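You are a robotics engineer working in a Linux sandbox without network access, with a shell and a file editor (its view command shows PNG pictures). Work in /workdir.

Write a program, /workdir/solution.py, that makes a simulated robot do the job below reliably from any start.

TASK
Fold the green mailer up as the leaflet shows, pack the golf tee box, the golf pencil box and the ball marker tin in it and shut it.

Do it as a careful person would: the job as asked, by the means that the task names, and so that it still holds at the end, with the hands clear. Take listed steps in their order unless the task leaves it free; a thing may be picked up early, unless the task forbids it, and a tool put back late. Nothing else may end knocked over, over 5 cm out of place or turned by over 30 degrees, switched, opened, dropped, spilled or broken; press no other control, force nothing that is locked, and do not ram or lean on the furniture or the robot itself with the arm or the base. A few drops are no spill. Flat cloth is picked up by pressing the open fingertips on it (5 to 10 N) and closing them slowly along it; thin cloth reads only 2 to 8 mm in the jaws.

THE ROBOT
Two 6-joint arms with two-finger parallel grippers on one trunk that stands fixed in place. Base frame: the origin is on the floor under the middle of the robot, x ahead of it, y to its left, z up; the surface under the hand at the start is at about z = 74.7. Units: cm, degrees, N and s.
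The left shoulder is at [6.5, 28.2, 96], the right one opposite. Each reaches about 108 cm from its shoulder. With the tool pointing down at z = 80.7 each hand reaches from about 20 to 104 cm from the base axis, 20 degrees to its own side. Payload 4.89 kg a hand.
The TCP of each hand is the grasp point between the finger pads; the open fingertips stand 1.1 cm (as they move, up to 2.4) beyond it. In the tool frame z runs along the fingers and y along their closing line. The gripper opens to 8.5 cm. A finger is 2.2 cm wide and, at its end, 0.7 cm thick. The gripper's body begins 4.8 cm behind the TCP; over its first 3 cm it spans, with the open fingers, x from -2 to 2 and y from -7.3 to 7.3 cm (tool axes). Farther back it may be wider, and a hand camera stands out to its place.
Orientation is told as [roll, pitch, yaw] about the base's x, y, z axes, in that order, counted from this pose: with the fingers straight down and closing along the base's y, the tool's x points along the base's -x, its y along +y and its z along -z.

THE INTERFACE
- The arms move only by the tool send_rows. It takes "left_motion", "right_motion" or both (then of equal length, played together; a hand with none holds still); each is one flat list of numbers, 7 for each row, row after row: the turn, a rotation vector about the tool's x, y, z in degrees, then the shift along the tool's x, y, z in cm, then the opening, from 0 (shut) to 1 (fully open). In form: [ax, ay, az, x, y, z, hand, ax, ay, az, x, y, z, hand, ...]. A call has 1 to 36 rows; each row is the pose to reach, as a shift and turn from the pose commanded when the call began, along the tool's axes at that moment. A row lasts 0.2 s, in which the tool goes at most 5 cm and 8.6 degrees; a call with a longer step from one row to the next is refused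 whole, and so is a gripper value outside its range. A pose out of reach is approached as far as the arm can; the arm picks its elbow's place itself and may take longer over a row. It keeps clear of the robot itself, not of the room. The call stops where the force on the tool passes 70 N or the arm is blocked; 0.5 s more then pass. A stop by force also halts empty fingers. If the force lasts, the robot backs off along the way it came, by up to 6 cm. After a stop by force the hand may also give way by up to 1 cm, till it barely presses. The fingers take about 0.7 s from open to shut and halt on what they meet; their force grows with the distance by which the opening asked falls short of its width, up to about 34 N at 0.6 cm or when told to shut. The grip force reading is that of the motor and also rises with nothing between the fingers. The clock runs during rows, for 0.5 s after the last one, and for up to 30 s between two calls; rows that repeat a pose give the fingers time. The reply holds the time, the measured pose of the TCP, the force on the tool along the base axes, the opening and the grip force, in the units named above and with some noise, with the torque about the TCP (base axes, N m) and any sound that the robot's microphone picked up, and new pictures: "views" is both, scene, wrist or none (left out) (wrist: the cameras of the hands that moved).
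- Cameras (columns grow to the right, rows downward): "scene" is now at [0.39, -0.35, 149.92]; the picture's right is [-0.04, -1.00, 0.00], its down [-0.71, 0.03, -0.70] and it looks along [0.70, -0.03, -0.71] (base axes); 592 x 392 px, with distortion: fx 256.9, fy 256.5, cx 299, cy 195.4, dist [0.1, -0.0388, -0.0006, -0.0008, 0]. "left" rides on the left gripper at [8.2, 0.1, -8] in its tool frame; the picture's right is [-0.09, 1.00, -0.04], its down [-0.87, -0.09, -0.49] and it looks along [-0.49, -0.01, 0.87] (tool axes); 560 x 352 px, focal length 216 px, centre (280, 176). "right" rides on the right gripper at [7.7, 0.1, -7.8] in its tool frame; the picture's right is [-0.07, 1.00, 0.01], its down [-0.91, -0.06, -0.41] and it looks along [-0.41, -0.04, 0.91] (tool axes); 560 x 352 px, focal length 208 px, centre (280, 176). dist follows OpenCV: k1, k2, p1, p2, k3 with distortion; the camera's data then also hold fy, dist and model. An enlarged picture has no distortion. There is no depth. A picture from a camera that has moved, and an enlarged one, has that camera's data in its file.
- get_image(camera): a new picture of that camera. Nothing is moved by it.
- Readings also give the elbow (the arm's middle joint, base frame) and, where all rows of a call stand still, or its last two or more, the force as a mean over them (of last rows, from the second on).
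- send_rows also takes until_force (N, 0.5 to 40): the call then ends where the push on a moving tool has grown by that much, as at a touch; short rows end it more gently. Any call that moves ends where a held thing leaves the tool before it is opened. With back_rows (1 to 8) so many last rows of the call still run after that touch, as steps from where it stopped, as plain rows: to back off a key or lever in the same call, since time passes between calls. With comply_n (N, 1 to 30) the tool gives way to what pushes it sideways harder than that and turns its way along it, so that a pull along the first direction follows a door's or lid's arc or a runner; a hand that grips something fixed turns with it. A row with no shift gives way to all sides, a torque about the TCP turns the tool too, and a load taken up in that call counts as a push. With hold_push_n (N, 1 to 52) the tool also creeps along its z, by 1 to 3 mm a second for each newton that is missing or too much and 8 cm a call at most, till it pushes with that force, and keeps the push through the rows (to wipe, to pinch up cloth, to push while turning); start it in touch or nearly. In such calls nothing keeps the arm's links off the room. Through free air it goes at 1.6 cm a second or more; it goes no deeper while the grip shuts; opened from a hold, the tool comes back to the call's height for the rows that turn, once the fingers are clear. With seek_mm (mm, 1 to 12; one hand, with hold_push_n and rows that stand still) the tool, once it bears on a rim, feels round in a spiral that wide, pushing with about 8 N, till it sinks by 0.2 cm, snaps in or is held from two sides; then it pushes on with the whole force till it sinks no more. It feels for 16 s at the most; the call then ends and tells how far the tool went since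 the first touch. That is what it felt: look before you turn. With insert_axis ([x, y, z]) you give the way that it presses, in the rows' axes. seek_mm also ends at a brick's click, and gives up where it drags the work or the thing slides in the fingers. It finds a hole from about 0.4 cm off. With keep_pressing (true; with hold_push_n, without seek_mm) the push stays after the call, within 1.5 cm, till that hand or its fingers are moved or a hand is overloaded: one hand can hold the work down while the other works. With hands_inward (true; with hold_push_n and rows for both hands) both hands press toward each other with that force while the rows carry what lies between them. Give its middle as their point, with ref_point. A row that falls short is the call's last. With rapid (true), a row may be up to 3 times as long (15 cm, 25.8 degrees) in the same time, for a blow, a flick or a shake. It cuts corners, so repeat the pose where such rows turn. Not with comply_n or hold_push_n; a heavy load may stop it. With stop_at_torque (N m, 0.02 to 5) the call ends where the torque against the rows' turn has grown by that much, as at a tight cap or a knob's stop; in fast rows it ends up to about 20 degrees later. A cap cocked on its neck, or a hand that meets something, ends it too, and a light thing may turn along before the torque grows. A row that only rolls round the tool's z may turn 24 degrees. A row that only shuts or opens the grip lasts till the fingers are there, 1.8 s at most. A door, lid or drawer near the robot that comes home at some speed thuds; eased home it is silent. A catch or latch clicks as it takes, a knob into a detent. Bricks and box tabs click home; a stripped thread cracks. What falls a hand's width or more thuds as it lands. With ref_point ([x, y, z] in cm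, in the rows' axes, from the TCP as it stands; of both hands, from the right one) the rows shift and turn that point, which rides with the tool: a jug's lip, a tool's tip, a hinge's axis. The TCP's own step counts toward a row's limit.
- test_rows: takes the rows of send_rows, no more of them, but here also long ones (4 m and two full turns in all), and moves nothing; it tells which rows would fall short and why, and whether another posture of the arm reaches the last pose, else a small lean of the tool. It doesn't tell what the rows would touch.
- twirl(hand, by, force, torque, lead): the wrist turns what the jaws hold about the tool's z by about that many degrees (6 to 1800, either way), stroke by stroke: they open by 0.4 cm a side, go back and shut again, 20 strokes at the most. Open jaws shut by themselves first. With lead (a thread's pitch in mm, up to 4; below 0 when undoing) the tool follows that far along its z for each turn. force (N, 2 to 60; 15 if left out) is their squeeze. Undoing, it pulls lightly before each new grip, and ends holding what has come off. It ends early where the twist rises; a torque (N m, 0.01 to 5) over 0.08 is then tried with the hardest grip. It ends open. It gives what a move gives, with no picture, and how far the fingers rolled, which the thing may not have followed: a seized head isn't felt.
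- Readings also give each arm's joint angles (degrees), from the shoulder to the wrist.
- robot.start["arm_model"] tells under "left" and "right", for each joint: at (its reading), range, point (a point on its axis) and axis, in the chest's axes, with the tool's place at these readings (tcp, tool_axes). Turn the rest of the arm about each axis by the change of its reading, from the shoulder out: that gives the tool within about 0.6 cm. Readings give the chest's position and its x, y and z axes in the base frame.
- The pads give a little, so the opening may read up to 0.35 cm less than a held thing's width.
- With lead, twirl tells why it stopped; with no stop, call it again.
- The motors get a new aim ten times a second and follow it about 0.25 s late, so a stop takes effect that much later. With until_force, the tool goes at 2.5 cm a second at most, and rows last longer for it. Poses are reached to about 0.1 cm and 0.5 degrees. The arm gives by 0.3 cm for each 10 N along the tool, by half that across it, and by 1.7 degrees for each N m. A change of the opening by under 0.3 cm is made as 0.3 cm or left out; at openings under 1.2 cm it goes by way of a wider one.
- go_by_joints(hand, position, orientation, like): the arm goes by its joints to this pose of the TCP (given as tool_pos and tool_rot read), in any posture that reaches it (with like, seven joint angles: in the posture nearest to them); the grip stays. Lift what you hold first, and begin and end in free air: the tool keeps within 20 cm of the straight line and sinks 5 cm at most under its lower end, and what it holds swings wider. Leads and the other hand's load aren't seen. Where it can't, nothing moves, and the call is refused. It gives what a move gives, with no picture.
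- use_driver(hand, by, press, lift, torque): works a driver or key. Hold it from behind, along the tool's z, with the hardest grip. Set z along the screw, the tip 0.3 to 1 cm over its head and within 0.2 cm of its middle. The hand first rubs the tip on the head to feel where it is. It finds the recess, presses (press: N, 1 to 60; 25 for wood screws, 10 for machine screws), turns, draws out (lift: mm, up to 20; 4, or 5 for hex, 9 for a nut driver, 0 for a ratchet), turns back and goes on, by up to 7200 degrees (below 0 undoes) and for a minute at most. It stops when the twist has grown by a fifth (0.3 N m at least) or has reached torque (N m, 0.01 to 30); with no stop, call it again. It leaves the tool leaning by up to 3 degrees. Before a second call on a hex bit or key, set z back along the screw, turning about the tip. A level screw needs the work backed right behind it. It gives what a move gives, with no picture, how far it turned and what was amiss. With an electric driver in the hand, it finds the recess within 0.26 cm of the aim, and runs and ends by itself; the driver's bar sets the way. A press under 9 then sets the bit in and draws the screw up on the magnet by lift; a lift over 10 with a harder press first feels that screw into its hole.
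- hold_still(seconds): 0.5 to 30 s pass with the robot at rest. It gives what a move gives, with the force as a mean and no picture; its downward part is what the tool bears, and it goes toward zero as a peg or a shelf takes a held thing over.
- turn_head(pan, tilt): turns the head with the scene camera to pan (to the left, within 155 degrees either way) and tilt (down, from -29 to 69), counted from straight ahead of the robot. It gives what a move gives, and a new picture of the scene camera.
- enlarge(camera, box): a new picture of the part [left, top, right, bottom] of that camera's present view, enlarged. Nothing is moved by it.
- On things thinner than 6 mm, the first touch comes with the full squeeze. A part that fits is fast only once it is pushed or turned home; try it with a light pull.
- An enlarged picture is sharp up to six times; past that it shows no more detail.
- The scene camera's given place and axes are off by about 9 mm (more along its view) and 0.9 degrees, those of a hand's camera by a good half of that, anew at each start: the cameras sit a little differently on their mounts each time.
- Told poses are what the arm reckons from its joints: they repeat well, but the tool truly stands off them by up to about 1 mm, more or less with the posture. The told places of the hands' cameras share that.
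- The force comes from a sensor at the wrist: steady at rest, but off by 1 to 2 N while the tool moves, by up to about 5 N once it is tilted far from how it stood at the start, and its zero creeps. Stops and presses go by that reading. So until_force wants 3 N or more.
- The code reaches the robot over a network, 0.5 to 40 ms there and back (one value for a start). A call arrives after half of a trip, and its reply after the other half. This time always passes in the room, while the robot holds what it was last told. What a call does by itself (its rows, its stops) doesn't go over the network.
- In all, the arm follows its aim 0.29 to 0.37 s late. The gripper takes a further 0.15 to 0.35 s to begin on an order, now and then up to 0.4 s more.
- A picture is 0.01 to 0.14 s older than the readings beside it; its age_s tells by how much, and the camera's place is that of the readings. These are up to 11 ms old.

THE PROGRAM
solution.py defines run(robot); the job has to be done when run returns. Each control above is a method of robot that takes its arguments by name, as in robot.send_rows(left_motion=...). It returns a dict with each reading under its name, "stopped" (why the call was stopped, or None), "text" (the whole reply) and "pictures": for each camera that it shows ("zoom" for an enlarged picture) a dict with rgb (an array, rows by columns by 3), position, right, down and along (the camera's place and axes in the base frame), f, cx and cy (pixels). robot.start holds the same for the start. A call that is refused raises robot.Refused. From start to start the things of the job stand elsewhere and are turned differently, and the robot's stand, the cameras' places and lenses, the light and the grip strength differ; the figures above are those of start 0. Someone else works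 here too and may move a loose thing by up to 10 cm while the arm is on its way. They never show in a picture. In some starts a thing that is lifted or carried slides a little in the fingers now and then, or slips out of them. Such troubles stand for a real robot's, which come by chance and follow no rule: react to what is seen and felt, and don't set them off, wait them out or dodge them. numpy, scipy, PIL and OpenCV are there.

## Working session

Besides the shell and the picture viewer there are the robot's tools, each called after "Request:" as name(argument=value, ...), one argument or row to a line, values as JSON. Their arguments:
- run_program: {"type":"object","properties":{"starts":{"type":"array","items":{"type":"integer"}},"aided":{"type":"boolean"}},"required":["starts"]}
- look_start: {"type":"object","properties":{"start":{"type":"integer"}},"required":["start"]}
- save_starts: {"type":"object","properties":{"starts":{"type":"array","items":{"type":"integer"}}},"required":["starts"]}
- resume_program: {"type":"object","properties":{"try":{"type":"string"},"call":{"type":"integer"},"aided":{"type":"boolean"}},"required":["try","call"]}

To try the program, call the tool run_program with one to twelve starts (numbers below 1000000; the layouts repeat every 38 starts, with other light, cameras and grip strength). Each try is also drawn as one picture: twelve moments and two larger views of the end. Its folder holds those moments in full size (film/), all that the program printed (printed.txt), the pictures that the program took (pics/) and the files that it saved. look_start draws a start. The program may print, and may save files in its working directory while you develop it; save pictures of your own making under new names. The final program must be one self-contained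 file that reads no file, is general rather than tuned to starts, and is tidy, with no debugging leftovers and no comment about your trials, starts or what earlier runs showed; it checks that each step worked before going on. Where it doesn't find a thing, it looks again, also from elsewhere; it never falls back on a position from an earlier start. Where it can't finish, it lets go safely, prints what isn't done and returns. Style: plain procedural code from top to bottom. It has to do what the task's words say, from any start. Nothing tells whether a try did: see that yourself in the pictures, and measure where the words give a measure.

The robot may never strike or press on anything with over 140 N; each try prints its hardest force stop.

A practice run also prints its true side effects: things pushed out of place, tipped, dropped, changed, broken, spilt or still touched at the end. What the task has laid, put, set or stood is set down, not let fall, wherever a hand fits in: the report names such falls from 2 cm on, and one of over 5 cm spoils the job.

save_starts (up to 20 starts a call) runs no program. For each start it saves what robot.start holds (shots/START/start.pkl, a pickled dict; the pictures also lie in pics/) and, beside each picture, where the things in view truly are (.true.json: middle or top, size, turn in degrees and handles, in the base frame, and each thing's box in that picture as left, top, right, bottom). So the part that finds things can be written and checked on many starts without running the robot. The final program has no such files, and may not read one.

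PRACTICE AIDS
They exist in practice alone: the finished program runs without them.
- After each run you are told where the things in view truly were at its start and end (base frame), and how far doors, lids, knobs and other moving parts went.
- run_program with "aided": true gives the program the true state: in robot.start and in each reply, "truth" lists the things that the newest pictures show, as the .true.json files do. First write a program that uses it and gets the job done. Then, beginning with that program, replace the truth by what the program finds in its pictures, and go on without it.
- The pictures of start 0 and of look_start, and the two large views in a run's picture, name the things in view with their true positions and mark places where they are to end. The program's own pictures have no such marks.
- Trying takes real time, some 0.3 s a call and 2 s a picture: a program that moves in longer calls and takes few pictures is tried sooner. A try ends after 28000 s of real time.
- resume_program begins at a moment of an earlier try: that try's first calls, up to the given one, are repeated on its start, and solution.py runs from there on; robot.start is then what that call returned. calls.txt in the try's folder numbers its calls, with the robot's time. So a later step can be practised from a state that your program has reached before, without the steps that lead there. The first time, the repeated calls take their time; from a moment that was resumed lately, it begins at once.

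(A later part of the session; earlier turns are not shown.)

```bash
cd /workdir && sed -n 1020,1549p solution.py
```

```text
                              (0, 0), 1.3) for scale in scales]
    places = []
    for yaw in yaws:
        grid = middle + np.dstack([along, -down, 0 * down]) @ turn_z(yaw).T
        images = [cv2.GaussianBlur(image, (0, 0), 1) + grain for image in marks(name, view, grid, cell, plain)]
        for seen, face in itertools.product(images, faces):
            scores = cv2.matchTemplate(seen, face, cv2.TM_CCOEFF_NORMED)
            if name != TIN and not plain:
                words = cv2.matchTemplate(seen, face[:int(0.6 * len(face))], cv2.TM_CCOEFF_NORMED)[:len(scores)]
                stripe = cv2.matchTemplate(seen, face[int(0.5 * len(face)):], cv2.TM_CCOEFF_NORMED)[-len(scores):]
                scores = (scores + np.minimum(words, stripe)) / 2
            _, score, _, (column, row) = cv2.minMaxLoc(scores)
            top = (grid[row, column] + grid[row + face.shape[0] - 1, column + face.shape[1] - 1]) / 2
            length, width = SIZES[name][:2] * np.divide(face.shape[::-1], size)
            places.append(dict(score=score, top=top, yaw=yaw, length=length, width=width))
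    return sorted(places, key=lambda place: -place['score'])


def on_table(found):
    return not shortfall(state['map'][0], [(0, 0)], [*found['top'][:2], 0], 3)


def on_tray(found):
    return shortfall(state['map'][1], [(0, 0)], [*found['top'][:2], 0], 0) > 0


def spot_plain(name, view, middle, reach):
    """A box that lies on its face or stands on its side shows no print, only a patch of its colour."""
    sizes = list(itertools.product((1, 1.15), (0.5, 0.75, 1, 1.3)))
    found = max(match(name, view, middle, reach, range(0, 180, 10), sizes, 0.2, True),
                key=lambda guess: guess['score'] * on_table(guess))
    sizes = list(itertools.product((0.9, 1, 1.1, 1.2), np.arange(0.4, 1.45, 0.1)))
    found = match(name, view, found['top'], 2, found['yaw'] + np.arange(-6, 7, 2), sizes, 0.1, True)[0]
    return dict(found, view=view) if found['score'] > 0.9 and on_table(found) else None


def spot_top(name, view, middle, reach):
    """Search a picture for a thing whose top lies at the height of middle; None if it is not there."""
    steps = np.arange(0.9, 1.11, 0.02)
    if name == TIN:
        found = match(name, view, match(name, view, middle, reach, [0], [1], 0.16)[0]['top'], 0, [0], steps, 0.07)[0]
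    else:
        guesses = match(name, view, middle, reach, range(0, 360, 6), [0.95, 1.05], 0.16)[:8]
        guesses += match(name, view, guesses[0]['top'], 4, guesses[0]['yaw'] + np.array([174, 180, 186]), [0.95, 1.05], 0.16)[:1]
        found = max((match(name, view, guess['top'], 0, guess['yaw'] + np.array([-2, 2]), steps[1::2], 0.1)[0]
                     for guess in guesses), key=lambda guess: guess['score'])
        found = match(name, view, found['top'], 0, found['yaw'] + np.arange(-3, 4, 1.5),
                      [(a, b) for a in steps for b in (0.94, 1, 1.06)], 0.07)[0]
    taken = any(np.linalg.norm(other['top'] - found['top']) < 3 for key, other in state['seen'].items() if key != name)
    return dict(found, view=view) if found['score'] > max(LEAST_SCORE[name], 0.75 * taken) else None


def spot(name, view, middle, reach):
    found = spot_top(name, view, middle, reach)
    if name == TIN or name not in state['lost'] or found and found['score'] > 0.78:
        return found
    return spot_plain(name, view, middle, reach) or found


def spot_near(name, camera, middle, reach):
    area = middle + (reach + 5) * np.array([(1, 0, 0), (-1, 0, 0), (0, 1, 0), (0, -1, 0)])
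    return spot(name, zoom(camera, area, 0), middle, reach)


def spot_inside(name):
    """Look into the mailer for a thing on its floor or on top of another thing."""
    for v in (0, 1.5):
        go('right', *[pose([0, v, z], aim(180, 270, 4 + 4 * v), OPEN) for z in (16, 13 - 2 * v)])
        wait(0.5)
        view = zoom('right', to_base([(u, v, 2) for u in (-8, 8) for v in (-5.5, 5.5)]))
        for layer in (0, 1.7):
            found = spot(name, view, to_base([0, 0, CARD + layer + SIZES[name][2]]), 6)
            if found and is_inside(found):
                return found
    return None


def is_inside(found):
    return np.all(np.abs(to_mailer(found['top'])[:2]) < (8, 5.5))


def find_thing(name):
    """Look where things were last seen and all over the table, with the head and then from the hand."""
    height = model['z'] + TRAY_FLOOR + SIZES[name][2]
    last = state['seen'].get(name) or state['seen'].get(TIN)
    areas = [(*last['top'][:2], 16)] if last else []
    areas += [(62, -17, 28), (*to_base([14, 0, 0])[:2], 20), (42, -15, 18), (82, -15, 18), (62, -45, 25)]
    for camera in ('scene', 'right'):
        for x, y, reach in areas:
            if camera == 'right':
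                go('right', (np.array([x - 3, y, height + 28]), turn_z(-90) @ aim(180, 270, 25), OPEN))
                wait(0.5)
            found = spot_near(name, camera, np.array([x, y, height]), reach)
            if found and not is_inside(found):
                state['seen'][name] = found
                return found
    raise RuntimeError('the %s was not found' % name)


# ---------------------------------------------------------------- packing

# For each thing: the hand's lean that clears the upright lid; how far from its middle it is gripped, how deep,
# and how deep where a finger must stay above the tray's rim; the side of the mailer that it goes to and its v
# there, which leaves room for the tuck and the wings.
LEAN = {TIN: 17, TEES: 8, PENCILS: 8}
GRIP_SHIFT = {TIN: 0, TEES: 1, PENCILS: 1.5}
GRIP_DEPTH = {TIN: 1.2, TEES: 1.3, PENCILS: 0.85}
RIM_DEPTH = {TIN: 0.7, TEES: 0.92, PENCILS: 0.75}
SLOT = {TIN: (1, 2.6), TEES: (-1, 0.4), PENCILS: (0, 0.7)}


def finger_spots(found, heading, shift, gap):
    """Three points under each finger, this far from the thing's sides."""
    spots = [(shift + along, side * (found['width'] / 2 + gap), 0) for along in (-1.1, 0, 1.1) for side in (-1, 1)]
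    return np.array(spots) @ turn_z(model['yaw'] + heading).T + [*found['top'][:2], model['z'] + TRAY_RIM]


def past_rim(found, heading, shift, gap):
    """True if wood shows under one finger, so that it would pinch the tray's rim along with the thing."""
    image = cv2.GaussianBlur(found['view']['rgb'].astype(np.float32), (0, 0), 2)
    red, _, blue = resample(found['view'], image, finger_spots(found, heading, shift, gap)[None])[0].T
    return np.ptp(np.sort((red - blue) / (red + blue + 20))[2:]) > 0.09


def gap_to(thing, points):
    local = np.abs((points - thing['top']) @ turn_z(thing['yaw']))[:, :2]
    return (local - (thing['length'] / 2, thing['width'] / 2)).max(1).min()


def choose_grip(name, found, attempt):
    """The heading of the wrist and the shift along the thing that leave the fingers most room."""
    def merit(grip):
        heading, shift = grip
        fingers = finger_spots(found, heading, shift, 1.3)
        room = [gap_to(other, fingers) for key, other in state['seen'].items() if key != name]
        room.append(0 if name == TIN and past_rim(found, heading, shift, 1.7) else 0.8)
        change = (0, 0, 1, -1)[attempt % 4]
        return min(room) - abs(heading - 270 - 50 * change) / 300 - abs(shift - GRIP_SHIFT[name] - change) / 10

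    if name == TIN:
        return max(((heading, 0) for heading in range(225, 405, 15)), key=merit)
    return max((((found['yaw'] - model['yaw'] - 45) % 180 + 225, shift) for shift in np.arange(-1.5, 2.1, 0.5)), key=merit)


def holds_thing():
    return opening('right') > max(1.2, state['right'][2] + 0.08) and state['reading']['right_grasp_force'] > 2


def over_thing(found, heading, shift, z, lean, width=OPEN):
    tip = to_mailer(found['top']) + turn_z(heading) @ [shift, 0, z]
    return pose(tip, aim(heading - 90, heading, lean), width)


def crossing(first, second):
    """The rise at which the lines of sight of two looks come nearest to each other, and how near."""
    apart = second['top'] - first['top']
    spread = slant(second['view'], second['top']) - slant(first['view'], first['top'])
    rise = np.clip(-apart @ spread / (spread @ spread + 0.05), -0.6, 2) * (first['view']['camera'] == second['view']['camera'])
    return rise, np.linalg.norm(apart + rise * spread)


def home_in(name, found, attempt):
    """Look from above and aslant until two looks agree on a thing's place and height; they vary in case of glare."""
    lengths = [found['length']]
    for height, beyond in ((14, 8), (4, 0), (17, 5), (8, 0), (11, 7), (4, 0), (12, 0)):
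        if crowding(found['top']) > 4:
            raise RuntimeError('the %s lies too near to the mailer' % name)
        if beyond and crowding(found['top']):
            height += 5
        heading, shift = choose_grip(name, found, attempt)
        go('right', over_thing(found, heading, -beyond or shift, height, 0 if beyond else LEAN[name]))
        wait(0.5)
        seen = spot_near(name, 'right', found['top'], max(5, height - 2)) or spot_near(name, 'scene', found['top'], 12)
        if not seen:
            continue
        rise, miss = crossing(found, seen)
        found = state['seen'][name] = seen
        lengths.append(found['length'])
        if not beyond and miss < 1:
            state['width'].setdefault(name, SIZES[name][1] * np.median(lengths) / SIZES[name][0])
            if abs(rise) > 0.4:
                found['top'] += rise * slant(found['view'], found['top'])
            heading += 0 if name == TIN else (found['yaw'] - model['yaw'] - heading + 90) % 180 - 90
            return found, heading, shift
    raise RuntimeError('the %s is no longer there' % name)


def drag(found, way, heading=270, lean=0):
    """Draw a thing along with the shut fingertips on its top."""
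    go('right', *[over_thing(found, heading, lean / 8, 7, lean, 0)] * 3, over_thing(found, heading, -lean / 25, 4, lean, 0))
    go('right', over_thing(found, heading, -lean / 25, -1, lean, 0), step=0.3, until_force=4)
    position, axes = measured('right')
    go('right', *[(position + step, axes, 0) for step in (-0.15 * UP, way - 0.15 * UP, way + 2 * UP)], step=0.3)


def drag_from_neighbour(name, found):
    away = min((found['top'] - other['top'] for key, other in state['seen'].items() if key != name), key=np.linalg.norm)
    drag(found, 1.6 * away * [1, 1, 0] / np.linalg.norm(away))


def crowding(points):
    """By how much these points lie too near to the mailer's walls and wings for the hand to come down there."""
    u, v, _ = to_mailer(points).T
    walls = np.hypot(np.maximum(0, abs(u) - 9), np.maximum(0, abs(v) - 6))
    return np.maximum(0, 10.5 - np.minimum(walls, np.hypot(abs(u) - 14, v - 6)))


def drag_from_mailer(found):
    """Draw a thing that lies close to the mailer to a free spot of the table that the hand can get at."""
    ways = np.mgrid[-12:13, -12:13, :1].reshape(3, -1).T
    corners = mirrored([(found['length'] / 2, side * found['width'] / 2) for side in (-1, 1)])
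    cost = crowding(found['top'] + ways) ** 2 + crowding(found['top'] + ways / 3) + np.linalg.norm(ways, axis=1) / 2
    cost += sum(3 * shortfall(field, corners, ways + [*found['top'][:2], found['yaw']], 2) ** 2 for field in state['map'])
    drag(found, ways[cost.argmin()], np.interp(to_mailer(found['top'])[0], (6, 10), (270, 340)), 30)
    look()


def pick_up(name, found, attempt):
    """Take a thing gently across its width; returns how it is held."""
    def over(z, width):
        return over_thing(found, heading, shift, z, LEAN[name], width)

    if is_inside(found):
        heading, shift = choose_grip(name, found, attempt)
    else:
        if crowding(found['top']) > 2.5 and not on_tray(found):
            drag_from_mailer(found)
            found = find_thing(name)
        found, heading, shift = home_in(name, found, attempt)
        if found['width'] < 0.65 * SIZES[name][1]:
            drag(found, 4 * turn_z(model['yaw'] + heading)[:, 1], heading)
            raise RuntimeError('the %s stood on its side and had to be laid flat' % name)
    depth = GRIP_DEPTH[name] + 0.25 * (attempt > 1)
    if past_rim(found, heading, shift, 1.3):
        depth = min(depth, RIM_DEPTH[name] + max(0, to_mailer(found['top'])[2] - TRAY_FLOOR - SIZES[name][2]))
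    size = state['width'].setdefault(name, found['width'])
    width = max(size, SIZES[name][1]) + 1.2
    go('right', *[over(max(4, fingertip('right')[2] - 3), width)] * 4, over(1.5, width))
    go('right', over(-depth, width), step=0.4, until_force=5)
    depth = to_mailer(found['top'])[2] - fingertip('right')[2]
    if depth < 0.55:
        if attempt and not is_inside(found):
            go('right', over(4, width))
            drag_from_neighbour(name, found)
        raise RuntimeError('the fingers did not get down beside the %s' % name)
    # The tin takes a firm grip. The cartons bear little, so the jaws close to just under their width.
    for grip in [3.8] if name == TIN else [size - 0.42, size - 0.67]:
        go('right', *[over(-depth, size + 0.4)] * 3, *[over(-depth, grip)] * 3)
        if opening('right') > grip + 0.25:
            break
    held = dict(width=opening('right') + 0.1, grip=grip, depth=depth, shift=shift)
    if not holds_thing():
        raise RuntimeError('the %s is not between the fingers' % name)
    go('right', over(1.5, grip), step=1)
    return held


def gap_for_pencils(width):
    """The u between the packed tees and tin that leaves room for a finger beside the tees."""
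    left, right = (to_mailer(state['seen'][name]['top'])[0] - SLOT[name][0] * state['seen'][name]['width'] / 2
                   for name in (TEES, TIN))
    if left > right:
        return -2
    return np.clip(right - width / 2 - np.clip((right - left - width - 1.3) / 2, 0.1, 0.5), -2, 2)


def stow(name, held):
    """Set the thing down in the mailer. The tin is pushed to the right, the tees to the left, and the pencils go between."""
    def at(u, v, z, width=held['grip'], roll=0, finger=0):
        tool = turn_x(LEAN[name]) @ turn_y(roll) @ aim(180)
        return pose([u, v, z], tool, width, (0, -finger * width / 2, 0))

    def carry(*path, **options):
        go('right', *path, **options)
        if not holds_thing():
            raise RuntimeError('the %s slipped out of the fingers' % name)

    side, middle = SLOT[name]
    entry = max(middle - 0.9, -0.1)
    u, v = side * 1.5 or gap_for_pencils(held['width']), entry - held['shift']
    floor = CARD + SIZES[name][2] - held['depth']
    start, way = fingertip('right'), [state['right']]
    if not is_inside(state['seen'][name]):
        if start[0] > 24:
            way += [at(22, np.clip(start[1], -8, 0), start[2]), at(17, v - 1, 9.5)]
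        else:
            way += [(way[0][0] + UP * (9.5 - start[2]), *way[0][1:]), at(min(start[0], 20), v - 1, 9.5)]
        carry(*way[1:], step=2)
        carry(at(u, v, 9.5), step=2)
        found = name != TIN and spot_top(name, take_picture('right'), to_base([u, entry, 9.7 + held['depth']]), 2)
        slid = to_mailer(found['top'])[1] - entry if found else 0
        if abs(slid) > 0.5:
            v = np.clip(v - slid, -2.6, 1.4)
    # The height at which the way down ends tells whether the thing met a wall or another thing, or a finger did.
    for change in (0.4, -0.8, 0):
        carry(at(u, v, floor - 0.4), step=0.4, until_force=4)
        z = fingertip('right')[2]
        if z < floor + 0.8 or not change:
            break
        carry(at(u, v, z + 0.2))
        u, v = (u, v + change) if z > floor + 4 else (u - 0.3, v) if z > floor + 1.55 else (u + 0.2, v)
        carry(at(u, v, z + 0.2))
    if z > floor + 4:
        carry(at(u, v, 9.5), *way[::-1], step=2)
        raise RuntimeError('the %s does not go into the mailer' % name)
    carry(at(u, v, z + 0.15), at(u, v + middle - entry, z + 0.15), step=0.3)
    v, width = v + middle - entry, held['width'] + 0.4
    go('right', *[at(u, v, z + 0.1, width)] * 4)
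    if side and z < floor + 1.1:
        # The inner finger pushes; the hand rolls so that the outer one rises over the thing.
        limit = 7.8 if name == TIN else np.clip(sum(thing['width'] for thing in state['seen'].values()) - 6, 6.8, 7.15)
        edges = np.linspace(u - side * width / 2, side * (limit - held['width']), 8)
        widths = [width, width, *np.linspace(width, 3.4, 6)]
        go('right', *[at(edge, middle, CARD + 0.65, w, -side * np.degrees(np.arcsin(rise / w)), -side)
                      for edge, w, rise in zip(edges, widths, [0.5, 1.1] + [1.65] * 6)], step=0.4, spin=4)
        u, v, width = 0, middle, 3.4
        go('right', at(side * 0.7, v, 3.2, width, -side * 18), step=1)
    go('right', at(u, v, max(4.5, z), width), at(u, v, 12, width), step=1.5)


def pack(name):
    found = None
    for attempt in range(8):
        try:
            stow(name, pick_up(name, found or find_thing(name), attempt))
            set_down = True
        except RuntimeError as trouble:
            print('pack the %s: %s' % (name, trouble))
            state['lost'].add(name)
            let_go()
            look()
            make_room('lid')
            set_down = False
        found = spot_inside(name)
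        look()
        if found:
            state['seen'][name] = found
            u, v, _ = to_mailer(found['top'])
            askew = 0 if name == TIN else abs((found['yaw'] - model['yaw']) % 180 - 90)
            # A thing that lies in the way of the next one is taken up again if the hand has room for that.
            if set_down and name != TIN or attempt > 3 or abs(u) > 2.2 or not -2.3 < v < 3 or askew > 15:
                return
    raise RuntimeError('could not pack the ' + name)


# ---------------------------------------------------------------- the lid

def fold_wing(hand, attempt):
    sign, holder = SIDE[hand], OTHER[hand]

    def push(angle, gap=0, out=0):
        c, s = cos_sin(angle)
        tool = turn_z(-sign * np.interp(angle, (60, 140), (0, 15))) @ aim(180, OUTWARD[hand], 56)
        return against([sign * (7.7 + 4.8 * c + out), 5.65 - 4.8 * s, 13.2], np.array([-sign * s, -c, 0]), tool, gap)

    pinch_front_wall(holder, 2.6)
    go(holder, on_front_wall(holder, 2.6, up=-0.4))
    go(hand, push(0, -6, 7), push(0, 2.5, 7), push(0, 2.5))
    go(hand, *[push(angle) for angle in range(0, 151, 10)], push(157 + 8 * min(attempt, 2)), step=1)
    wait(10)
    go(hand, *[push(angle) for angle in range(150, 59, -15)], push(60, 0, 7), step=2)
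    release_front_wall(holder, 2.6)
    model[hand + ' wing'] = 88


def on_tuck(lid, tuck, r, out=0):
    """The point r from the tuck's crease and out from its mid-plane, at these fold angles."""
    (c1, s1), (c2, s2) = cos_sin(lid), cos_sin(lid + tuck)
    return np.array([1, 5.65 - 10.97 * s1 - r * s2 + out * c2, 7.43 + 10.97 * c1 + r * c2 + out * s2])


def hold_by_the_rim():
    press_on('right', [8.48, 0, 7.6], aim(180, 0, 45), 22)


def fold_tuck(attempt):
    def grip(lid, tuck, width=0, r=3.5):
        return pose(on_tuck(lid, tuck, r), turn_x(lid + tuck) @ aim(90), width)

    lid, tuck = model['lid'], model['tuck']
    hold_by_the_rim()
    go('left', pose([-10, 0, 31], aim(90), 5), grip(lid, tuck, 5, 10), grip(lid, tuck, 5), step=3)
    go('left', *[grip(lid, tuck, width) for width in (3, 1.5, 0, 0, 0)])
    confirm_pinch('left', 'tuck')
    go('left', *[grip(*angles) for angles in np.linspace((lid, tuck), (-10, 96), 24)], step=1)
    wait(10)
    go('left', *[grip(*angles) for angles in np.linspace((-10, 96), (0, 46), 11)],
       *[grip(0, 46, width) for width in (1.3, 2, 4, 4)], grip(0, 46, 4, 11), step=2)
    lift_off('right')
    model.update(lid=0, tuck=45)


def shut_lid(attempt):
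    def astride(lid, tuck, r, width=None, limit=-np.inf):
        """Open jaws over the tuck's crease: the front finger on the tuck, the back one on the lid."""
        front = np.maximum(on_tuck(lid, tuck, r, CARD / 2), [0, limit, 0])
        c, s = cos_sin(lid)
        width = width or 5.65 + (CARD / 2 - (front[2] - 7.43) * s) / c - front[1]
        return pose(front + [0, width / 2, max(0, 0.42 / np.tan(np.radians(lid + tuck)))], aim(90), width)

    def lower(lid, inward):
        return astride(lid, np.interp(lid, (8, 30, 59, 71), (116, 119, 119, 107)), np.interp(lid, (8, 53, 71), (5.3, 3.8, 2.4)),
                       limit=inward - 4.05)

    def back_finger(v, z, width=OPEN):
        return pose([1, v - width / 2, z], aim(90), width)

    if model['lid'] > 20:
        raise RuntimeError('the lid stands half shut')
    hold_by_the_rim()
    go('left', pose([-10, 0, 31], aim(90), 6.3), pose([1, 3, 29], aim(90), 6.3), astride(0, 30, 5.3, 6.3), step=2)
    zero = force('left')
    go('left', *[astride(tuck / 20, tuck, 5.3, 6.3) for tuck in range(35, 111, 5)], step=1)
    go('left', *[lower(lid, 0) for lid in range(8, 48, 3)], step=0.6)
    for inward in (0, 0.5, 0.9):
        go('left', *[lower(lid, inward) for lid in range(50, 72, 3)], step=0.6)
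        if (force('left') - zero)[2] < 14.5 + 4 * inward:
            break
        go('left', *[lower(lid, inward) for lid in range(68, 46, -3)], step=0.6)
    else:
        raise RuntimeError('the tuck and the wings do not go in')
    if go('left', back_finger(1.7, 8.9, 7.4), back_finger(1.7, 8.9), back_finger(0, 9), back_finger(-2, 8.5),
          back_finger(-3.5, 8), step=0.5, until_force=20):
        raise RuntimeError('the lid is blocked')
    go('left', back_finger(-3.5, 7.1), step=0.2)
    wait(10)
    state['lid down'] = fingertip('left')[2] < 7.8
    go('left', back_finger(-3.5, 13), step=1.5)
    lift_off('right')
    model.update(lid=90, tuck=90)


# ---------------------------------------------------------------- the job

def let_go():
    """Set down what is held, open the fingers a little and draw the hands back, last the one that holds the mailer."""
    for hand in sorted(HANDS, key=lambda hand: hand == state['pinching']):
        try:
            if hand == 'right' and holds_thing():
                go(hand, (state[hand][0] - UP * fingertip(hand)[2], *state[hand][1:]), step=0.4, until_force=4)
            position, axes = measured(hand)
            width = min(OPEN, opening(hand) + 1.2)
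            clear = position - axes[:, 2] * np.clip(model['z'] + 28 - position[2], 1, 14)
            go(hand, *[(position + UP * 0.2, axes, width)] * 4, (clear, axes, width), step=2)
        except (RuntimeError, state['robot'].Refused) as trouble:
            print('The %s hand could not draw back: %s' % (hand, trouble))


def try_step(name, action, *arguments):
    try:
        action(*arguments)
    except RuntimeError as trouble:
        print('%s: %s' % (name, trouble))
        let_go()


def make_room(stage):
    """Move the mailer to where the next steps suit the arms and clear the other things."""
    state['stage'] = stage
    goal = choose_place(stage)
    for _ in range(3):
        if place_cost(stage, here()) < place_cost(stage, goal) + 1 or np.all(np.abs(here() - goal) < (1.5, 1.5, 6)):
            return
        try_step('move the mailer', drag_to, goal)
        look()


def keep_in_reach():
    """Fetch the mailer back if it has got to where the arms cannot work on it."""
    if overreach(state['stage'], here()) > 2.5:
        if model['front wall'] < 45:
            place_blank()
        else:
            make_room(state['stage'])


def work(name, action, is_done, folds, tries=6):
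    """Carry out one step and look at the result, again if need be."""
    for attempt in range(tries):
        keep_in_reach()
        try_step(name, action, attempt)
        look(*[fold for fold in folds if fold not in state['locked']])
        if is_done():
            return
    raise RuntimeError('could not ' + name)


def fold_tray():
    work('raise the front wall', fold_front_wall, lambda: model['front wall'] > 64, ['front wall'])
    work('raise the back wall', fold_back_wall, lambda: model['back wall'] > 77, ['back wall'])
    make_room('sides')
    for hand in HANDS:
        ears = [hand + ' front ear', hand + ' back ear']
        work('fold the %s ears' % hand, lambda attempt: fold_ears(hand, attempt),
             lambda: min(model[ear] for ear in ears) > 62, ears)
    for hand in ('right', 'left'):
        work('lock the %s side' % hand, lambda attempt: fold_side(hand, attempt),
             lambda: hand + ' inner wall' in state['locked'], side_folds(hand))
    make_room('lid')


def close_mailer():
    for hand in HANDS:
        wing = hand + ' wing'
        work('fold the ' + wing, lambda attempt: fold_wing(hand, attempt), lambda: model[wing] > 76, [wing])
    work('fold the tuck', fold_tuck, lambda: model['tuck'] > 33, ['tuck'])
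    work('shut the lid', shut_lid, lambda: state.get('lid down') and model['lid'] > 85, ['lid', 'tuck'], 3)


def run(robot):
    state.clear()
    state.update(robot=robot, reading=robot.start, clicks=0, pinching=None, stage='walls',
                 lens={}, locked={}, seen={}, width={}, lost=set())
    model.clear()
    model.update({key: 0.0 for key in [*PANELS, *PLACE]}, z=75.0)
    for hand in HANDS:
        state[hand] = (*measured(hand), min(OPEN, opening(hand)))
        state['lens'][hand] = dict(robot.start['pictures'][hand], camera=hand, hand=measured(hand))
    try:
        place_blank()
        fold_tray()
        for name in SIZES:
            find_thing(name)
        for name in SIZES:
            keep_in_reach()
            pack(name)
        close_mailer()
    except (RuntimeError, robot.Refused) as trouble:
        let_go()
        print('Not finished: %s' % trouble)
```

Request:
run_program(
  starts=[176043,418001,437002,456004,475005,494008,513010,532011,551012,570013,589015,608016],
)

```text
start 176043: the program ran to its end; ended at 797 s after 351 calls; force stops 0; side effects: none; picture: runs/085_start176043/film.png
truly, at the start (base frame, cm): green mailer middle [39.3, 19.5, 75.3], turned -71.0 degrees; golf tee box middle [51.6, -18.8, 76.4], turned -66.0 degrees; green mailer inside top [39.6, 19.7, 75.4], turned -71.0 degrees; golf pencil box middle [56.0, -25.4, 76.3], turned 27.0 degrees; ball marker tin middle [58.5, -35.4, 76.4], turned 123.0 degrees; green mailer right lid wing middle [60.1, 15.7, 75.3], turned to 0.0 degrees (shut 90.0, open 0.0); green mailer lid middle [56.7, 25.6, 75.3], turned to -0.0 degrees (shut 90.0, open 0.0); green mailer right back ear middle [51.5, 12.1, 75.3], turned to 0.0 degrees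 (shut 90.0, open 0.0); green mailer back wall middle [48.1, 22.6, 75.3], turned to -0.0 degrees (shut 90.0, open 0.0); green mailer tuck flap middle [65.0, 28.4, 75.3], turned to -0.0 degrees (shut 90.0, open 0.0); gift tray middle [55.4, -26.2, 75.6], turned -153.0 degrees; green mailer right outer wall middle [43.4, 7.7, 75.3], turned to -0.0 degrees (shut 90.0, open 0.0); green mailer left lid wing middle [53.2, 35.4, 75.3], turned to 0.0 degrees (shut 90.0, open 0.0); green mailer right wall top middle [44.7, 4.0, 75.3], turned to 0.0 degrees (shut 90.0, open 0.0); green mailer left back ear middle [44.3, 32.9, 75.3], turned to 0.0 degrees (shut 90.0, open 0.0); green mailer right inner wall middle [45.9, 0.2, 75.3], turned to 0.0 degrees (shut 90.0, open 0.0)
truly, at the end (base frame, cm): green mailer middle [60.6, 11.9, 75.3], turned -90.0 degrees; green mailer inside top [61.0, 11.9, 75.4], turned -90.0 degrees; green mailer right wall top middle [60.5, 3.4, 82.6], turned to 91.2 degrees (shut 90.0, open 0.0); green mailer left wall top middle [60.7, 20.5, 82.6], turned to 89.9 degrees (shut 90.0, open 0.0); green mailer right lid wing middle [60.7, 4.2, 79.6], turned to 89.9 degrees (shut 90.0, open 0.0); green mailer right outer wall middle [60.5, 3.1, 78.9], turned to 89.6 degrees (shut 90.0, open 0.0); green mailer left lid wing middle [60.8, 19.7, 79.6], turned to 89.2 degrees (shut 90.0, open 0.0); green mailer left outer wall middle [60.7, 20.8, 78.9], turned to 89.6 degrees (shut 90.0, open 0.0); green mailer right inner wall middle [60.5, 3.8, 79.0], turned to 88.2 degrees (shut 90.0, open 0.0); green mailer left inner wall middle [60.7, 20.1, 79.0], turned to 89.6 degrees (shut 90.0, open 0.0); green mailer right front ear middle [57.4, 3.4, 78.8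], turned to 89.5 degrees (shut 90.0, open 0.0); green mailer left front ear middle [57.5, 20.5, 78.8], turned to 89.5 degrees (shut 90.0, open 0.0); green mailer left back ear middle [63.7, 20.4, 78.7], turned to 89.5 degrees (shut 90.0, open 0.0); green mailer lid middle [60.6, 11.9, 82.3], turned to 91.4 degrees (shut 90.0, open 0.0); gift tray middle [55.4, -26.2, 75.6], turned -153.0 degrees; green mailer back wall middle [66.2, 11.9, 78.9], turned to 91.0 degrees (shut 90.0, open 0.0)
truly, parts that move: green mailer right lid wing turns from 90 (shut) to 0 (open) degrees: 0 at the start, 0 to 151.7 on the way, 89.9 at the end; green mailer lid turns from 90 (shut) to 0 (open) degrees: -0 at the start, -5.1 to 91.4 on the way, 91.4 at the end; green mailer right back ear turns from 90 (shut) to 0 (open) degrees: 0 at the start, -41.8 to 141.4 on the way, 89.5 at the end; green mailer back wall turns from 90 (shut) to 0 (open) degrees: -0 at the start, -0 to 151.5 on the way, 91 at the end; green mailer tuck flap turns from 90 (shut) to 0 (open) degrees: -0 at the start, -8.6 to 121.6 on the way, 88.3 at the end; green mailer right outer wall turns from 90 (shut) to 0 (open) degrees: -0 at the start, -0 to 90.3 on the way, 89.6 at the end; green mailer left lid wing turns from 90 (shut) to 0 (open) degrees: 0 at the start, 0 to 150.5 on the way, 89.2 at the end; green mailer right wall top turns from 90 (shut) to 0 (open) degrees: 0 at the start, 0 to 93.1 on the way, 91.2 at the end

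start 418001: the program ran to its end; ended at 804 s after 358 calls; force stops 0; side effects: none; picture: runs/085_start418001/film.png
truly, at the start (base frame, cm): green mailer middle [36.1, 13.9, 76.1], turned -72.0 degrees; golf tee box middle [41.9, -16.2, 77.4], turned 19.0 degrees; green mailer inside top [36.5, 14.0, 76.3], turned -72.0 degrees; golf pencil box middle [43.0, -23.9, 77.1], turned 21.0 degrees; ball marker tin middle [44.3, -32.2, 77.2], turned 31.0 degrees; green mailer right lid wing middle [56.8, 9.5, 76.1], turned to 0.0 degrees (shut 90.0, open 0.0); green mailer right back ear middle [48.1, 6.2, 76.1], turned to -0.0 degrees (shut 90.0, open 0.0); green mailer lid middle [53.7, 19.5, 76.1], turned to -0.0 degrees (shut 90.0, open 0.0); green mailer back wall middle [45.0, 16.7, 76.1], turned to -0.0 degrees (shut 90.0, open 0.0); green mailer tuck flap middle [62.0, 22.1, 76.1], turned to -0.0 degrees (shut 90.0, open 0.0); green mailer right outer wall middle [39.8, 2.0, 76.1], turned to -0.0 degrees (shut 90.0, open 0.0); green mailer right wall top middle [41.0, -1.8, 76.1], turned to 0.0 degrees (shut 90.0, open 0.0); green mailer right inner wall middle [42.2, -5.6, 76.1], turned to 0.0 degrees (shut 90.0, open 0.0); green mailer left lid wing middle [50.5, 29.4, 76.1], turned to 0.0 degrees (shut 90.0, open 0.0); green mailer left back ear middle [41.5, 27.2, 76.1], turned to 0.0 degrees (shut 90.0, open 0.0); gift tray middle [43.3, -25.3, 76.5], turned 177.0 degrees
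truly, at the end (base frame, cm): green mailer middle [58.2, 12.4, 76.1], turned -84.0 degrees; green mailer inside top [58.6, 12.5, 76.3], turned -84.0 degrees; golf pencil box middle [59.1, 11.9, 77.0], turned 7.0 degrees; green mailer right wall top middle [59.1, 3.9, 83.4], turned to 92.9 degrees (shut 90.0, open 0.0); green mailer left wall top middle [57.2, 20.9, 83.4], turned to 93.4 degrees (shut 90.0, open 0.0); green mailer right lid wing middle [58.7, 4.7, 82.0], turned to 90.5 degrees (shut 90.0, open 0.0); green mailer left lid wing middle [57.0, 20.0, 82.0], turned to 90.6 degrees (shut 90.0, open 0.0); green mailer right outer wall middle [59.2, 3.6, 79.8], turned to 89.6 degrees (shut 90.0, open 0.0); green mailer left outer wall middle [57.2, 21.2, 79.8], turned to 89.6 degrees (shut 90.0, open 0.0); green mailer right inner wall middle [59.1, 4.3, 79.8], turned to 86.5 degrees (shut 90.0, open 0.0); green mailer right front ear middle [56.0, 3.6, 79.7], turned to 89.5 degrees (shut 90.0, open 0.0); green mailer right back ear middle [62.2, 4.3, 79.6], turned to 89.5 degrees (shut 90.0, open 0.0); green mailer left inner wall middle [57.2, 20.5, 79.8], turned to 86.0 degrees (shut 90.0, open 0.0); green mailer left back ear middle [60.3, 21.2, 79.6], turned to 89.5 degrees (shut 90.0, open 0.0); green mailer left front ear middle [54.1, 20.5, 79.7], turned to 89.5 degrees (shut 90.0, open 0.0); green mailer lid middle [58.4, 12.4, 84.7], turned to 76.1 degrees (shut 90.0, open 0.0)
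truly, parts that move: green mailer right lid wing turns from 90 (shut) to 0 (open) degrees: 0 at the start, 0 to 152.9 on the way, 90.5 at the end; green mailer right back ear turns from 90 (shut) to 0 (open) degrees: -0 at the start, -43.1 to 144 on the way, 89.5 at the end; green mailer lid turns from 90 (shut) to 0 (open) degrees: -0 at the start, -5.2 to 77.2 on the way, 76.1 at the end; green mailer back wall turns from 90 (shut) to 0 (open) degrees: -0 at the start, -0 to 151.8 on the way, 90.7 at the end; green mailer tuck flap turns from 90 (shut) to 0 (open) degrees: -0 at the start, -7.6 to 122.7 on the way, 100.9 at the end; green mailer right outer wall turns from 90 (shut) to 0 (open) degrees: -0 at the start, -0.1 to 90.3 on the way, 89.6 at the end; green mailer right wall top turns from 90 (shut) to 0 (open) degrees: 0 at the start, 0 to 98 on the way, 92.9 at the end; green mailer right inner wall turns from 90 (shut) to 0 (open) degrees: 0 at the start, 0 to 109.6 on the way, 86.5 at the end
shut the lid: the lid is blocked
shut the lid: the lid stands half shut
shut the lid: the lid stands half shut
Not finished: could not shut the lid

start 437002: the program ran to its end; ended at 797 s after 342 calls; force stops 0; side effects: none; picture: runs/085_start437002/film.png
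truly, at the start (base frame, cm): green mailer middle [65.8, 23.6, 75.0], turned -84.0 degrees; golf tee box middle [74.0, -23.8, 76.2], turned 24.0 degrees; green mailer inside top [66.2, 23.7, 75.2], turned -84.0 degrees; golf pencil box middle [77.2, -15.3, 76.0], turned -10.0 degrees; ball marker tin middle [74.9, -9.3, 76.2], turned 42.0 degrees; green mailer left front ear middle [55.5, 33.6, 75.0], turned to -0.0 degrees (shut 90.0, open 0.0); green mailer front wall middle [56.5, 22.7, 75.0], turned to 0.0 degrees (shut 90.0, open 0.0); green mailer left outer wall middle [64.5, 36.1, 75.0], turned to -0.0 degrees (shut 90.0, open 0.0); green mailer left wall top middle [64.1, 40.0, 75.0], turned to 0.0 degrees (shut 90.0, open 0.0); green mailer right front ear middle [57.8, 11.7, 75.0], turned to -0.0 degrees (shut 90.0, open 0.0); green mailer left inner wall middle [63.7, 43.9, 75.0], turned to 0.0 degrees (shut 90.0, open 0.0); green mailer left back ear middle [73.7, 35.5, 75.0], turned to 0.0 degrees (shut 90.0, open 0.0); green mailer back wall middle [75.0, 24.6, 75.0], turned to -0.0 degrees (shut 90.0, open 0.0); green mailer right outer wall middle [67.1, 11.2, 75.0], turned to -0.0 degrees (shut 90.0, open 0.0); gift tray middle [75.8, -16.1, 75.4], turned 3.0 degrees; green mailer right wall top middle [67.5, 7.2, 75.0], turned to 0.0 degrees (shut 90.0, open 0.0)
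truly, at the end (base frame, cm): green mailer middle [61.3, 16.9, 75.0], turned -87.0 degrees; green mailer inside top [61.6, 16.9, 75.2], turned -87.0 degrees; green mailer right wall top middle [61.7, 8.4, 82.3], turned to 86.5 degrees (shut 90.0, open 0.0); green mailer left wall top middle [60.8, 25.4, 82.3], turned to 91.0 degrees (shut 90.0, open 0.0); green mailer right lid wing middle [61.8, 9.2, 79.4], turned to 89.5 degrees (shut 90.0, open 0.0); green mailer right outer wall middle [61.7, 8.0, 78.7], turned to 89.6 degrees (shut 90.0, open 0.0); green mailer left lid wing middle [61.1, 24.6, 79.4], turned to 89.9 degrees (shut 90.0, open 0.0); green mailer left outer wall middle [60.8, 25.7, 78.7], turned to 89.6 degrees (shut 90.0, open 0.0); green mailer right inner wall middle [61.6, 8.8, 78.8], turned to 92.9 degrees (shut 90.0, open 0.0); green mailer right front ear middle [58.5, 8.2, 78.6], turned to 89.5 degrees (shut 90.0, open 0.0); green mailer left inner wall middle [60.9, 25.0, 78.7], turned to 88.4 degrees (shut 90.0, open 0.0); green mailer left front ear middle [57.7, 25.2, 78.6], turned to 89.5 degrees (shut 90.0, open 0.0); green mailer left back ear middle [63.9, 25.5, 78.5], turned to 89.5 degrees (shut 90.0, open 0.0); green mailer lid middle [61.3, 16.9, 82.1], turned to 91.4 degrees (shut 90.0, open 0.0); gift tray middle [75.8, -16.1, 75.4], turned 3.0 degrees; green mailer back wall middle [66.8, 17.2, 78.7], turned to 91.0 degrees (shut 90.0, open 0.0)
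truly, parts that move: green mailer left front ear turns from 90 (shut) to 0 (open) degrees: -0 at the start, -9.8 to 150.2 on the way, 89.5 at the end; green mailer front wall turns from 90 (shut) to 0 (open) degrees: 0 at the start, 0 to 139.8 on the way, 89.3 at the end; green mailer left outer wall turns from 90 (shut) to 0 (open) degrees: -0 at the start, -0.8 to 90.3 on the way, 89.6 at the end; green mailer left wall top turns from 90 (shut) to 0 (open) degrees: 0 at the start, 0 to 98 on the way, 91 at the end; green mailer right front ear turns from 90 (shut) to 0 (open) degrees: -0 at the start, -9.8 to 149.8 on the way, 89.5 at the end; green mailer left inner wall turns from 90 (shut) to 0 (open) degrees: 0 at the start, 0 to 109.7 on the way, 88.4 at the end; green mailer left back ear turns from 90 (shut) to 0 (open) degrees: 0 at the start, -38.9 to 143.9 on the way, 89.5 at the end; green mailer back wall turns from 90 (shut) to 0 (open) degrees: -0 at the start, -0 to 150.7 on the way, 91 at the end

start 456004: the program ran to its end; ended at 801 s after 345 calls; force stops 0; side effects: none; picture: runs/085_start456004/film.png
truly, at the start (base frame, cm): green mailer middle [68.3, 25.2, 75.4], turned -108.0 degrees; golf tee box middle [79.4, -24.4, 76.5], turned 180.0 degrees; green mailer inside top [68.7, 25.0, 75.5], turned -108.0 degrees; golf pencil box middle [79.3, -16.7, 76.4], turned 152.0 degrees; ball marker tin middle [76.5, -9.2, 76.5], turned 99.0 degrees; green mailer right front ear middle [56.2, 17.4, 75.4], turned to -0.0 degrees (shut 90.0, open 0.0); green mailer front wall middle [59.5, 28.0, 75.4], turned to -0.0 degrees (shut 90.0, open 0.0); green mailer right outer wall middle [64.5, 13.2, 75.4], turned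 to -0.0 degrees (shut 90.0, open 0.0); green mailer right wall top middle [63.3, 9.4, 75.4], turned to 0.0 degrees (shut 90.0, open 0.0); green mailer left front ear middle [62.9, 38.4, 75.4], turned to -0.0 degrees (shut 90.0, open 0.0); green mailer right inner wall middle [62.1, 5.7, 75.4], turned to 0.0 degrees (shut 90.0, open 0.0); gift tray middle [77.8, -16.8, 75.7], turned -4.0 degrees; green mailer right back ear middle [73.7, 11.9, 75.4], turned to -0.0 degrees (shut 90.0, open 0.0); green mailer left outer wall middle [72.1, 37.1, 75.4], turned to -0.0 degrees (shut 90.0, open 0.0); green mailer back wall middle [77.2, 22.3, 75.4], turned to -0.0 degrees (shut 90.0, open 0.0); green mailer left wall top middle [73.3, 40.9, 75.4], turned to 0.0 degrees (shut 90.0, open 0.0)
truly, at the end (base frame, cm): green mailer middle [68.2, 16.2, 75.4], turned -84.0 degrees; green mailer inside top [68.6, 16.2, 75.5], turned -84.0 degrees; green mailer left wall top middle [67.4, 24.7, 82.7], turned to 92.7 degrees (shut 90.0, open 0.0); green mailer right wall top middle [69.0, 7.7, 82.7], turned to 87.0 degrees (shut 90.0, open 0.0); green mailer left lid wing middle [67.7, 23.9, 79.7], turned to 90.3 degrees (shut 90.0, open 0.0); green mailer left outer wall middle [67.3, 25.0, 79.1], turned to 89.6 degrees (shut 90.0, open 0.0); green mailer right lid wing middle [69.1, 8.5, 79.7], turned to 89.2 degrees (shut 90.0, open 0.0); green mailer right outer wall middle [69.1, 7.4, 79.1], turned to 89.6 degrees (shut 90.0, open 0.0); green mailer left inner wall middle [67.4, 24.3, 79.1], turned to 86.8 degrees (shut 90.0, open 0.0); green mailer left front ear middle [64.2, 24.4, 78.9], turned to 89.5 degrees (shut 90.0, open 0.0); green mailer right inner wall middle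 [69.0, 8.1, 79.1], turned to 92.4 degrees (shut 90.0, open 0.0); green mailer left back ear middle [70.4, 25.0, 78.8], turned to 89.5 degrees (shut 90.0, open 0.0); green mailer right front ear middle [65.9, 7.4, 78.9], turned to 89.5 degrees (shut 90.0, open 0.0); green mailer lid middle [68.2, 16.2, 82.4], turned to 91.4 degrees (shut 90.0, open 0.0); gift tray middle [77.8, -16.8, 75.8], turned -4.0 degrees; green mailer back wall middle [73.8, 16.7, 79.0], turned to 91.0 degrees (shut 90.0, open 0.0)
truly, parts that move: green mailer right front ear turns from 90 (shut) to 0 (open) degrees: -0 at the start, -10.7 to 147.4 on the way, 89.5 at the end; green mailer front wall turns from 90 (shut) to 0 (open) degrees: -0 at the start, -0 to 140.3 on the way, 89.3 at the end; green mailer right outer wall turns from 90 (shut) to 0 (open) degrees: -0 at the start, -0 to 90.3 on the way, 89.6 at the end; green mailer right wall top turns from 90 (shut) to 0 (open) degrees: 0 at the start, 0 to 95.5 on the way, 87 at the end; green mailer left front ear turns from 90 (shut) to 0 (open) degrees: -0 at the start, -10.7 to 148.5 on the way, 89.5 at the end; green mailer right inner wall turns from 90 (shut) to 0 (open) degrees: 0 at the start, 0 to 109.4 on the way, 92.4 at the end; green mailer right back ear turns from 90 (shut) to 0 (open) degrees: -0 at the start, -44.9 to 141.9 on the way, 89.9 at the end; green mailer left outer wall turns from 90 (shut) to 0 (open) degrees: -0 at the start, -0.7 to 90.3 on the way, 89.6 at the end

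start 475005: the program ran to its end; ended at 831 s after 356 calls; force stops 0; side effects: none; picture: runs/085_start475005/film.png
truly, at the start (base frame, cm): green mailer middle [37.5, 24.6, 75.3], turned -101.0 degrees; golf tee box middle [42.1, -5.9, 76.5], turned -168.0 degrees; green mailer inside top [37.9, 24.5, 75.4], turned -101.0 degrees; golf pencil box middle [46.1, -12.0, 76.3], turned -3.0 degrees; ball marker tin middle [47.6, -19.4, 76.3], turned -160.0 degrees; green mailer left lid wing middle [57.6, 31.2, 75.3], turned to 0.0 degrees (shut 90.0, open 0.0); green mailer left back ear middle [48.7, 33.6, 75.3], turned to 0.0 degrees (shut 90.0, open 0.0); green mailer lid middle [55.6, 21.0, 75.3], turned to -0.0 degrees (shut 90.0, open 0.0); green mailer back wall middle [46.7, 22.8, 75.3], turned to -0.0 degrees (shut 90.0, open 0.0); green mailer left outer wall middle [40.0, 36.9, 75.3], turned to -0.0 degrees (shut 90.0, open 0.0); green mailer left wall top middle [40.8, 40.8, 75.3], turned to 0.0 degrees (shut 90.0, open 0.0); green mailer left inner wall middle [41.6, 44.6, 75.3], turned to 0.0 degrees (shut 90.0, open 0.0); green mailer tuck flap middle [64.2, 19.3, 75.3], turned to -0.0 degrees (shut 90.0, open 0.0); gift tray middle [45.0, -12.9, 75.6], turned -166.0 degrees; green mailer right lid wing middle [53.5, 10.8, 75.3], turned to 0.0 degrees (shut 90.0, open 0.0); green mailer right back ear middle [44.4, 12.0, 75.3], turned to 0.0 degrees (shut 90.0, open 0.0)
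truly, at the end (base frame, cm): green mailer middle [64.3, 12.7, 75.3], turned -88.0 degrees; golf tee box middle [64.4, 17.4, 76.4], turned -177.0 degrees; green mailer right wall top middle [64.7, 4.2, 82.5], turned to 93.0 degrees (shut 90.0, open 0.0); green mailer left wall top middle [63.9, 21.3, 82.6], turned to 89.0 degrees (shut 90.0, open 0.0); green mailer right outer wall middle [64.7, 3.9, 78.9], turned to 89.6 degrees (shut 90.0, open 0.0); green mailer right lid wing middle [64.8, 5.1, 79.6], turned to 91.0 degrees (shut 90.0, open 0.0); green mailer left lid wing middle [64.2, 20.5, 79.6], turned to 89.2 degrees (shut 90.0, open 0.0); green mailer right inner wall middle [64.7, 4.6, 78.9], turned to 86.5 degrees (shut 90.0, open 0.0); green mailer left outer wall middle [63.9, 21.6, 78.9], turned to 89.6 degrees (shut 90.0, open 0.0); green mailer right front ear middle [61.5, 4.1, 78.8], turned to 89.5 degrees (shut 90.0, open 0.0); green mailer left inner wall middle [63.9, 20.9, 79.0], turned to 90.5 degrees (shut 90.0, open 0.0); green mailer left front ear middle [60.8, 21.1, 78.8], turned to 89.5 degrees (shut 90.0, open 0.0); green mailer left back ear middle [67.0, 21.4, 78.7], turned to 89.5 degrees (shut 90.0, open 0.0); green mailer lid middle [64.3, 12.7, 82.3], turned to 91.4 degrees (shut 90.0, open 0.0); green mailer back wall middle [69.9, 13.0, 78.9], turned to 91.0 degrees (shut 90.0, open 0.0); green mailer front wall middle [58.6, 12.5, 78.9], turned to 89.3 degrees (shut 90.0, open 0.0)
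truly, parts that move: green mailer left lid wing turns from 90 (shut) to 0 (open) degrees: 0 at the start, 0 to 150.2 on the way, 89.2 at the end; green mailer left back ear turns from 90 (shut) to 0 (open) degrees: 0 at the start, -38.7 to 144.2 on the way, 89.5 at the end; green mailer lid turns from 90 (shut) to 0 (open) degrees: -0 at the start, -5.3 to 91.4 on the way, 91.4 at the end; green mailer back wall turns from 90 (shut) to 0 (open) degrees: -0 at the start, -0 to 150.7 on the way, 91 at the end; green mailer left outer wall turns from 90 (shut) to 0 (open) degrees: -0 at the start, -1.1 to 90.2 on the way, 89.6 at the end; green mailer left wall top turns from 90 (shut) to 0 (open) degrees: 0 at the start, 0 to 98 on the way, 89 at the end; green mailer left inner wall turns from 90 (shut) to 0 (open) degrees: 0 at the start, 0 to 109.4 on the way, 90.5 at the end; green mailer tuck flap turns from 90 (shut) to 0 (open) degrees: -0 at the start, -10.2 to 123.3 on the way, 88.3 at the end

start 494008: the program ran to its end; ended at 998 s after 429 calls; force stops 1, the hardest at 70 N; side effects: none; picture: runs/085_start494008/film.png
truly, at the start (base frame, cm): green mailer middle [75.4, 25.1, 75.0], turned -49.0 degrees; golf tee box middle [92.3, -16.5, 76.1], turned -59.0 degrees; green mailer inside top [75.7, 25.4, 75.2], turned -49.0 degrees; golf pencil box middle [84.0, -20.3, 76.1], turned -33.0 degrees; ball marker tin middle [79.1, -27.2, 76.1], turned -70.0 degrees; green mailer left front ear middle [61.2, 27.5, 75.0], turned to -0.0 degrees (shut 90.0, open 0.0); green mailer left outer wall middle [67.2, 34.6, 75.0], turned to -0.0 degrees (shut 90.0, open 0.0); green mailer front wall middle [68.3, 19.1, 75.0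], turned to 0.0 degrees (shut 90.0, open 0.0); green mailer left wall top middle [64.6, 37.6, 75.0], turned to 0.0 degrees (shut 90.0, open 0.0); green mailer left inner wall middle [62.1, 40.6, 75.0], turned to 0.0 degrees (shut 90.0, open 0.0); green mailer left back ear middle [75.1, 39.4, 75.0], turned to 0.0 degrees (shut 90.0, open 0.0); green mailer back wall middle [82.4, 31.2, 75.0], turned to -0.0 degrees (shut 90.0, open 0.0); green mailer right front ear middle [75.6, 10.8, 75.0], turned to -0.0 degrees (shut 90.0, open 0.0); green mailer right outer wall middle [83.5, 15.6, 75.0], turned to -0.0 degrees (shut 90.0, open 0.0); green mailer right back ear middle [89.5, 22.7, 75.0], turned to 0.0 degrees (shut 90.0, open 0.0); green mailer left lid wing middle [82.5, 45.0, 75.0], turned to 0.0 degrees (shut 90.0, open 0.0)
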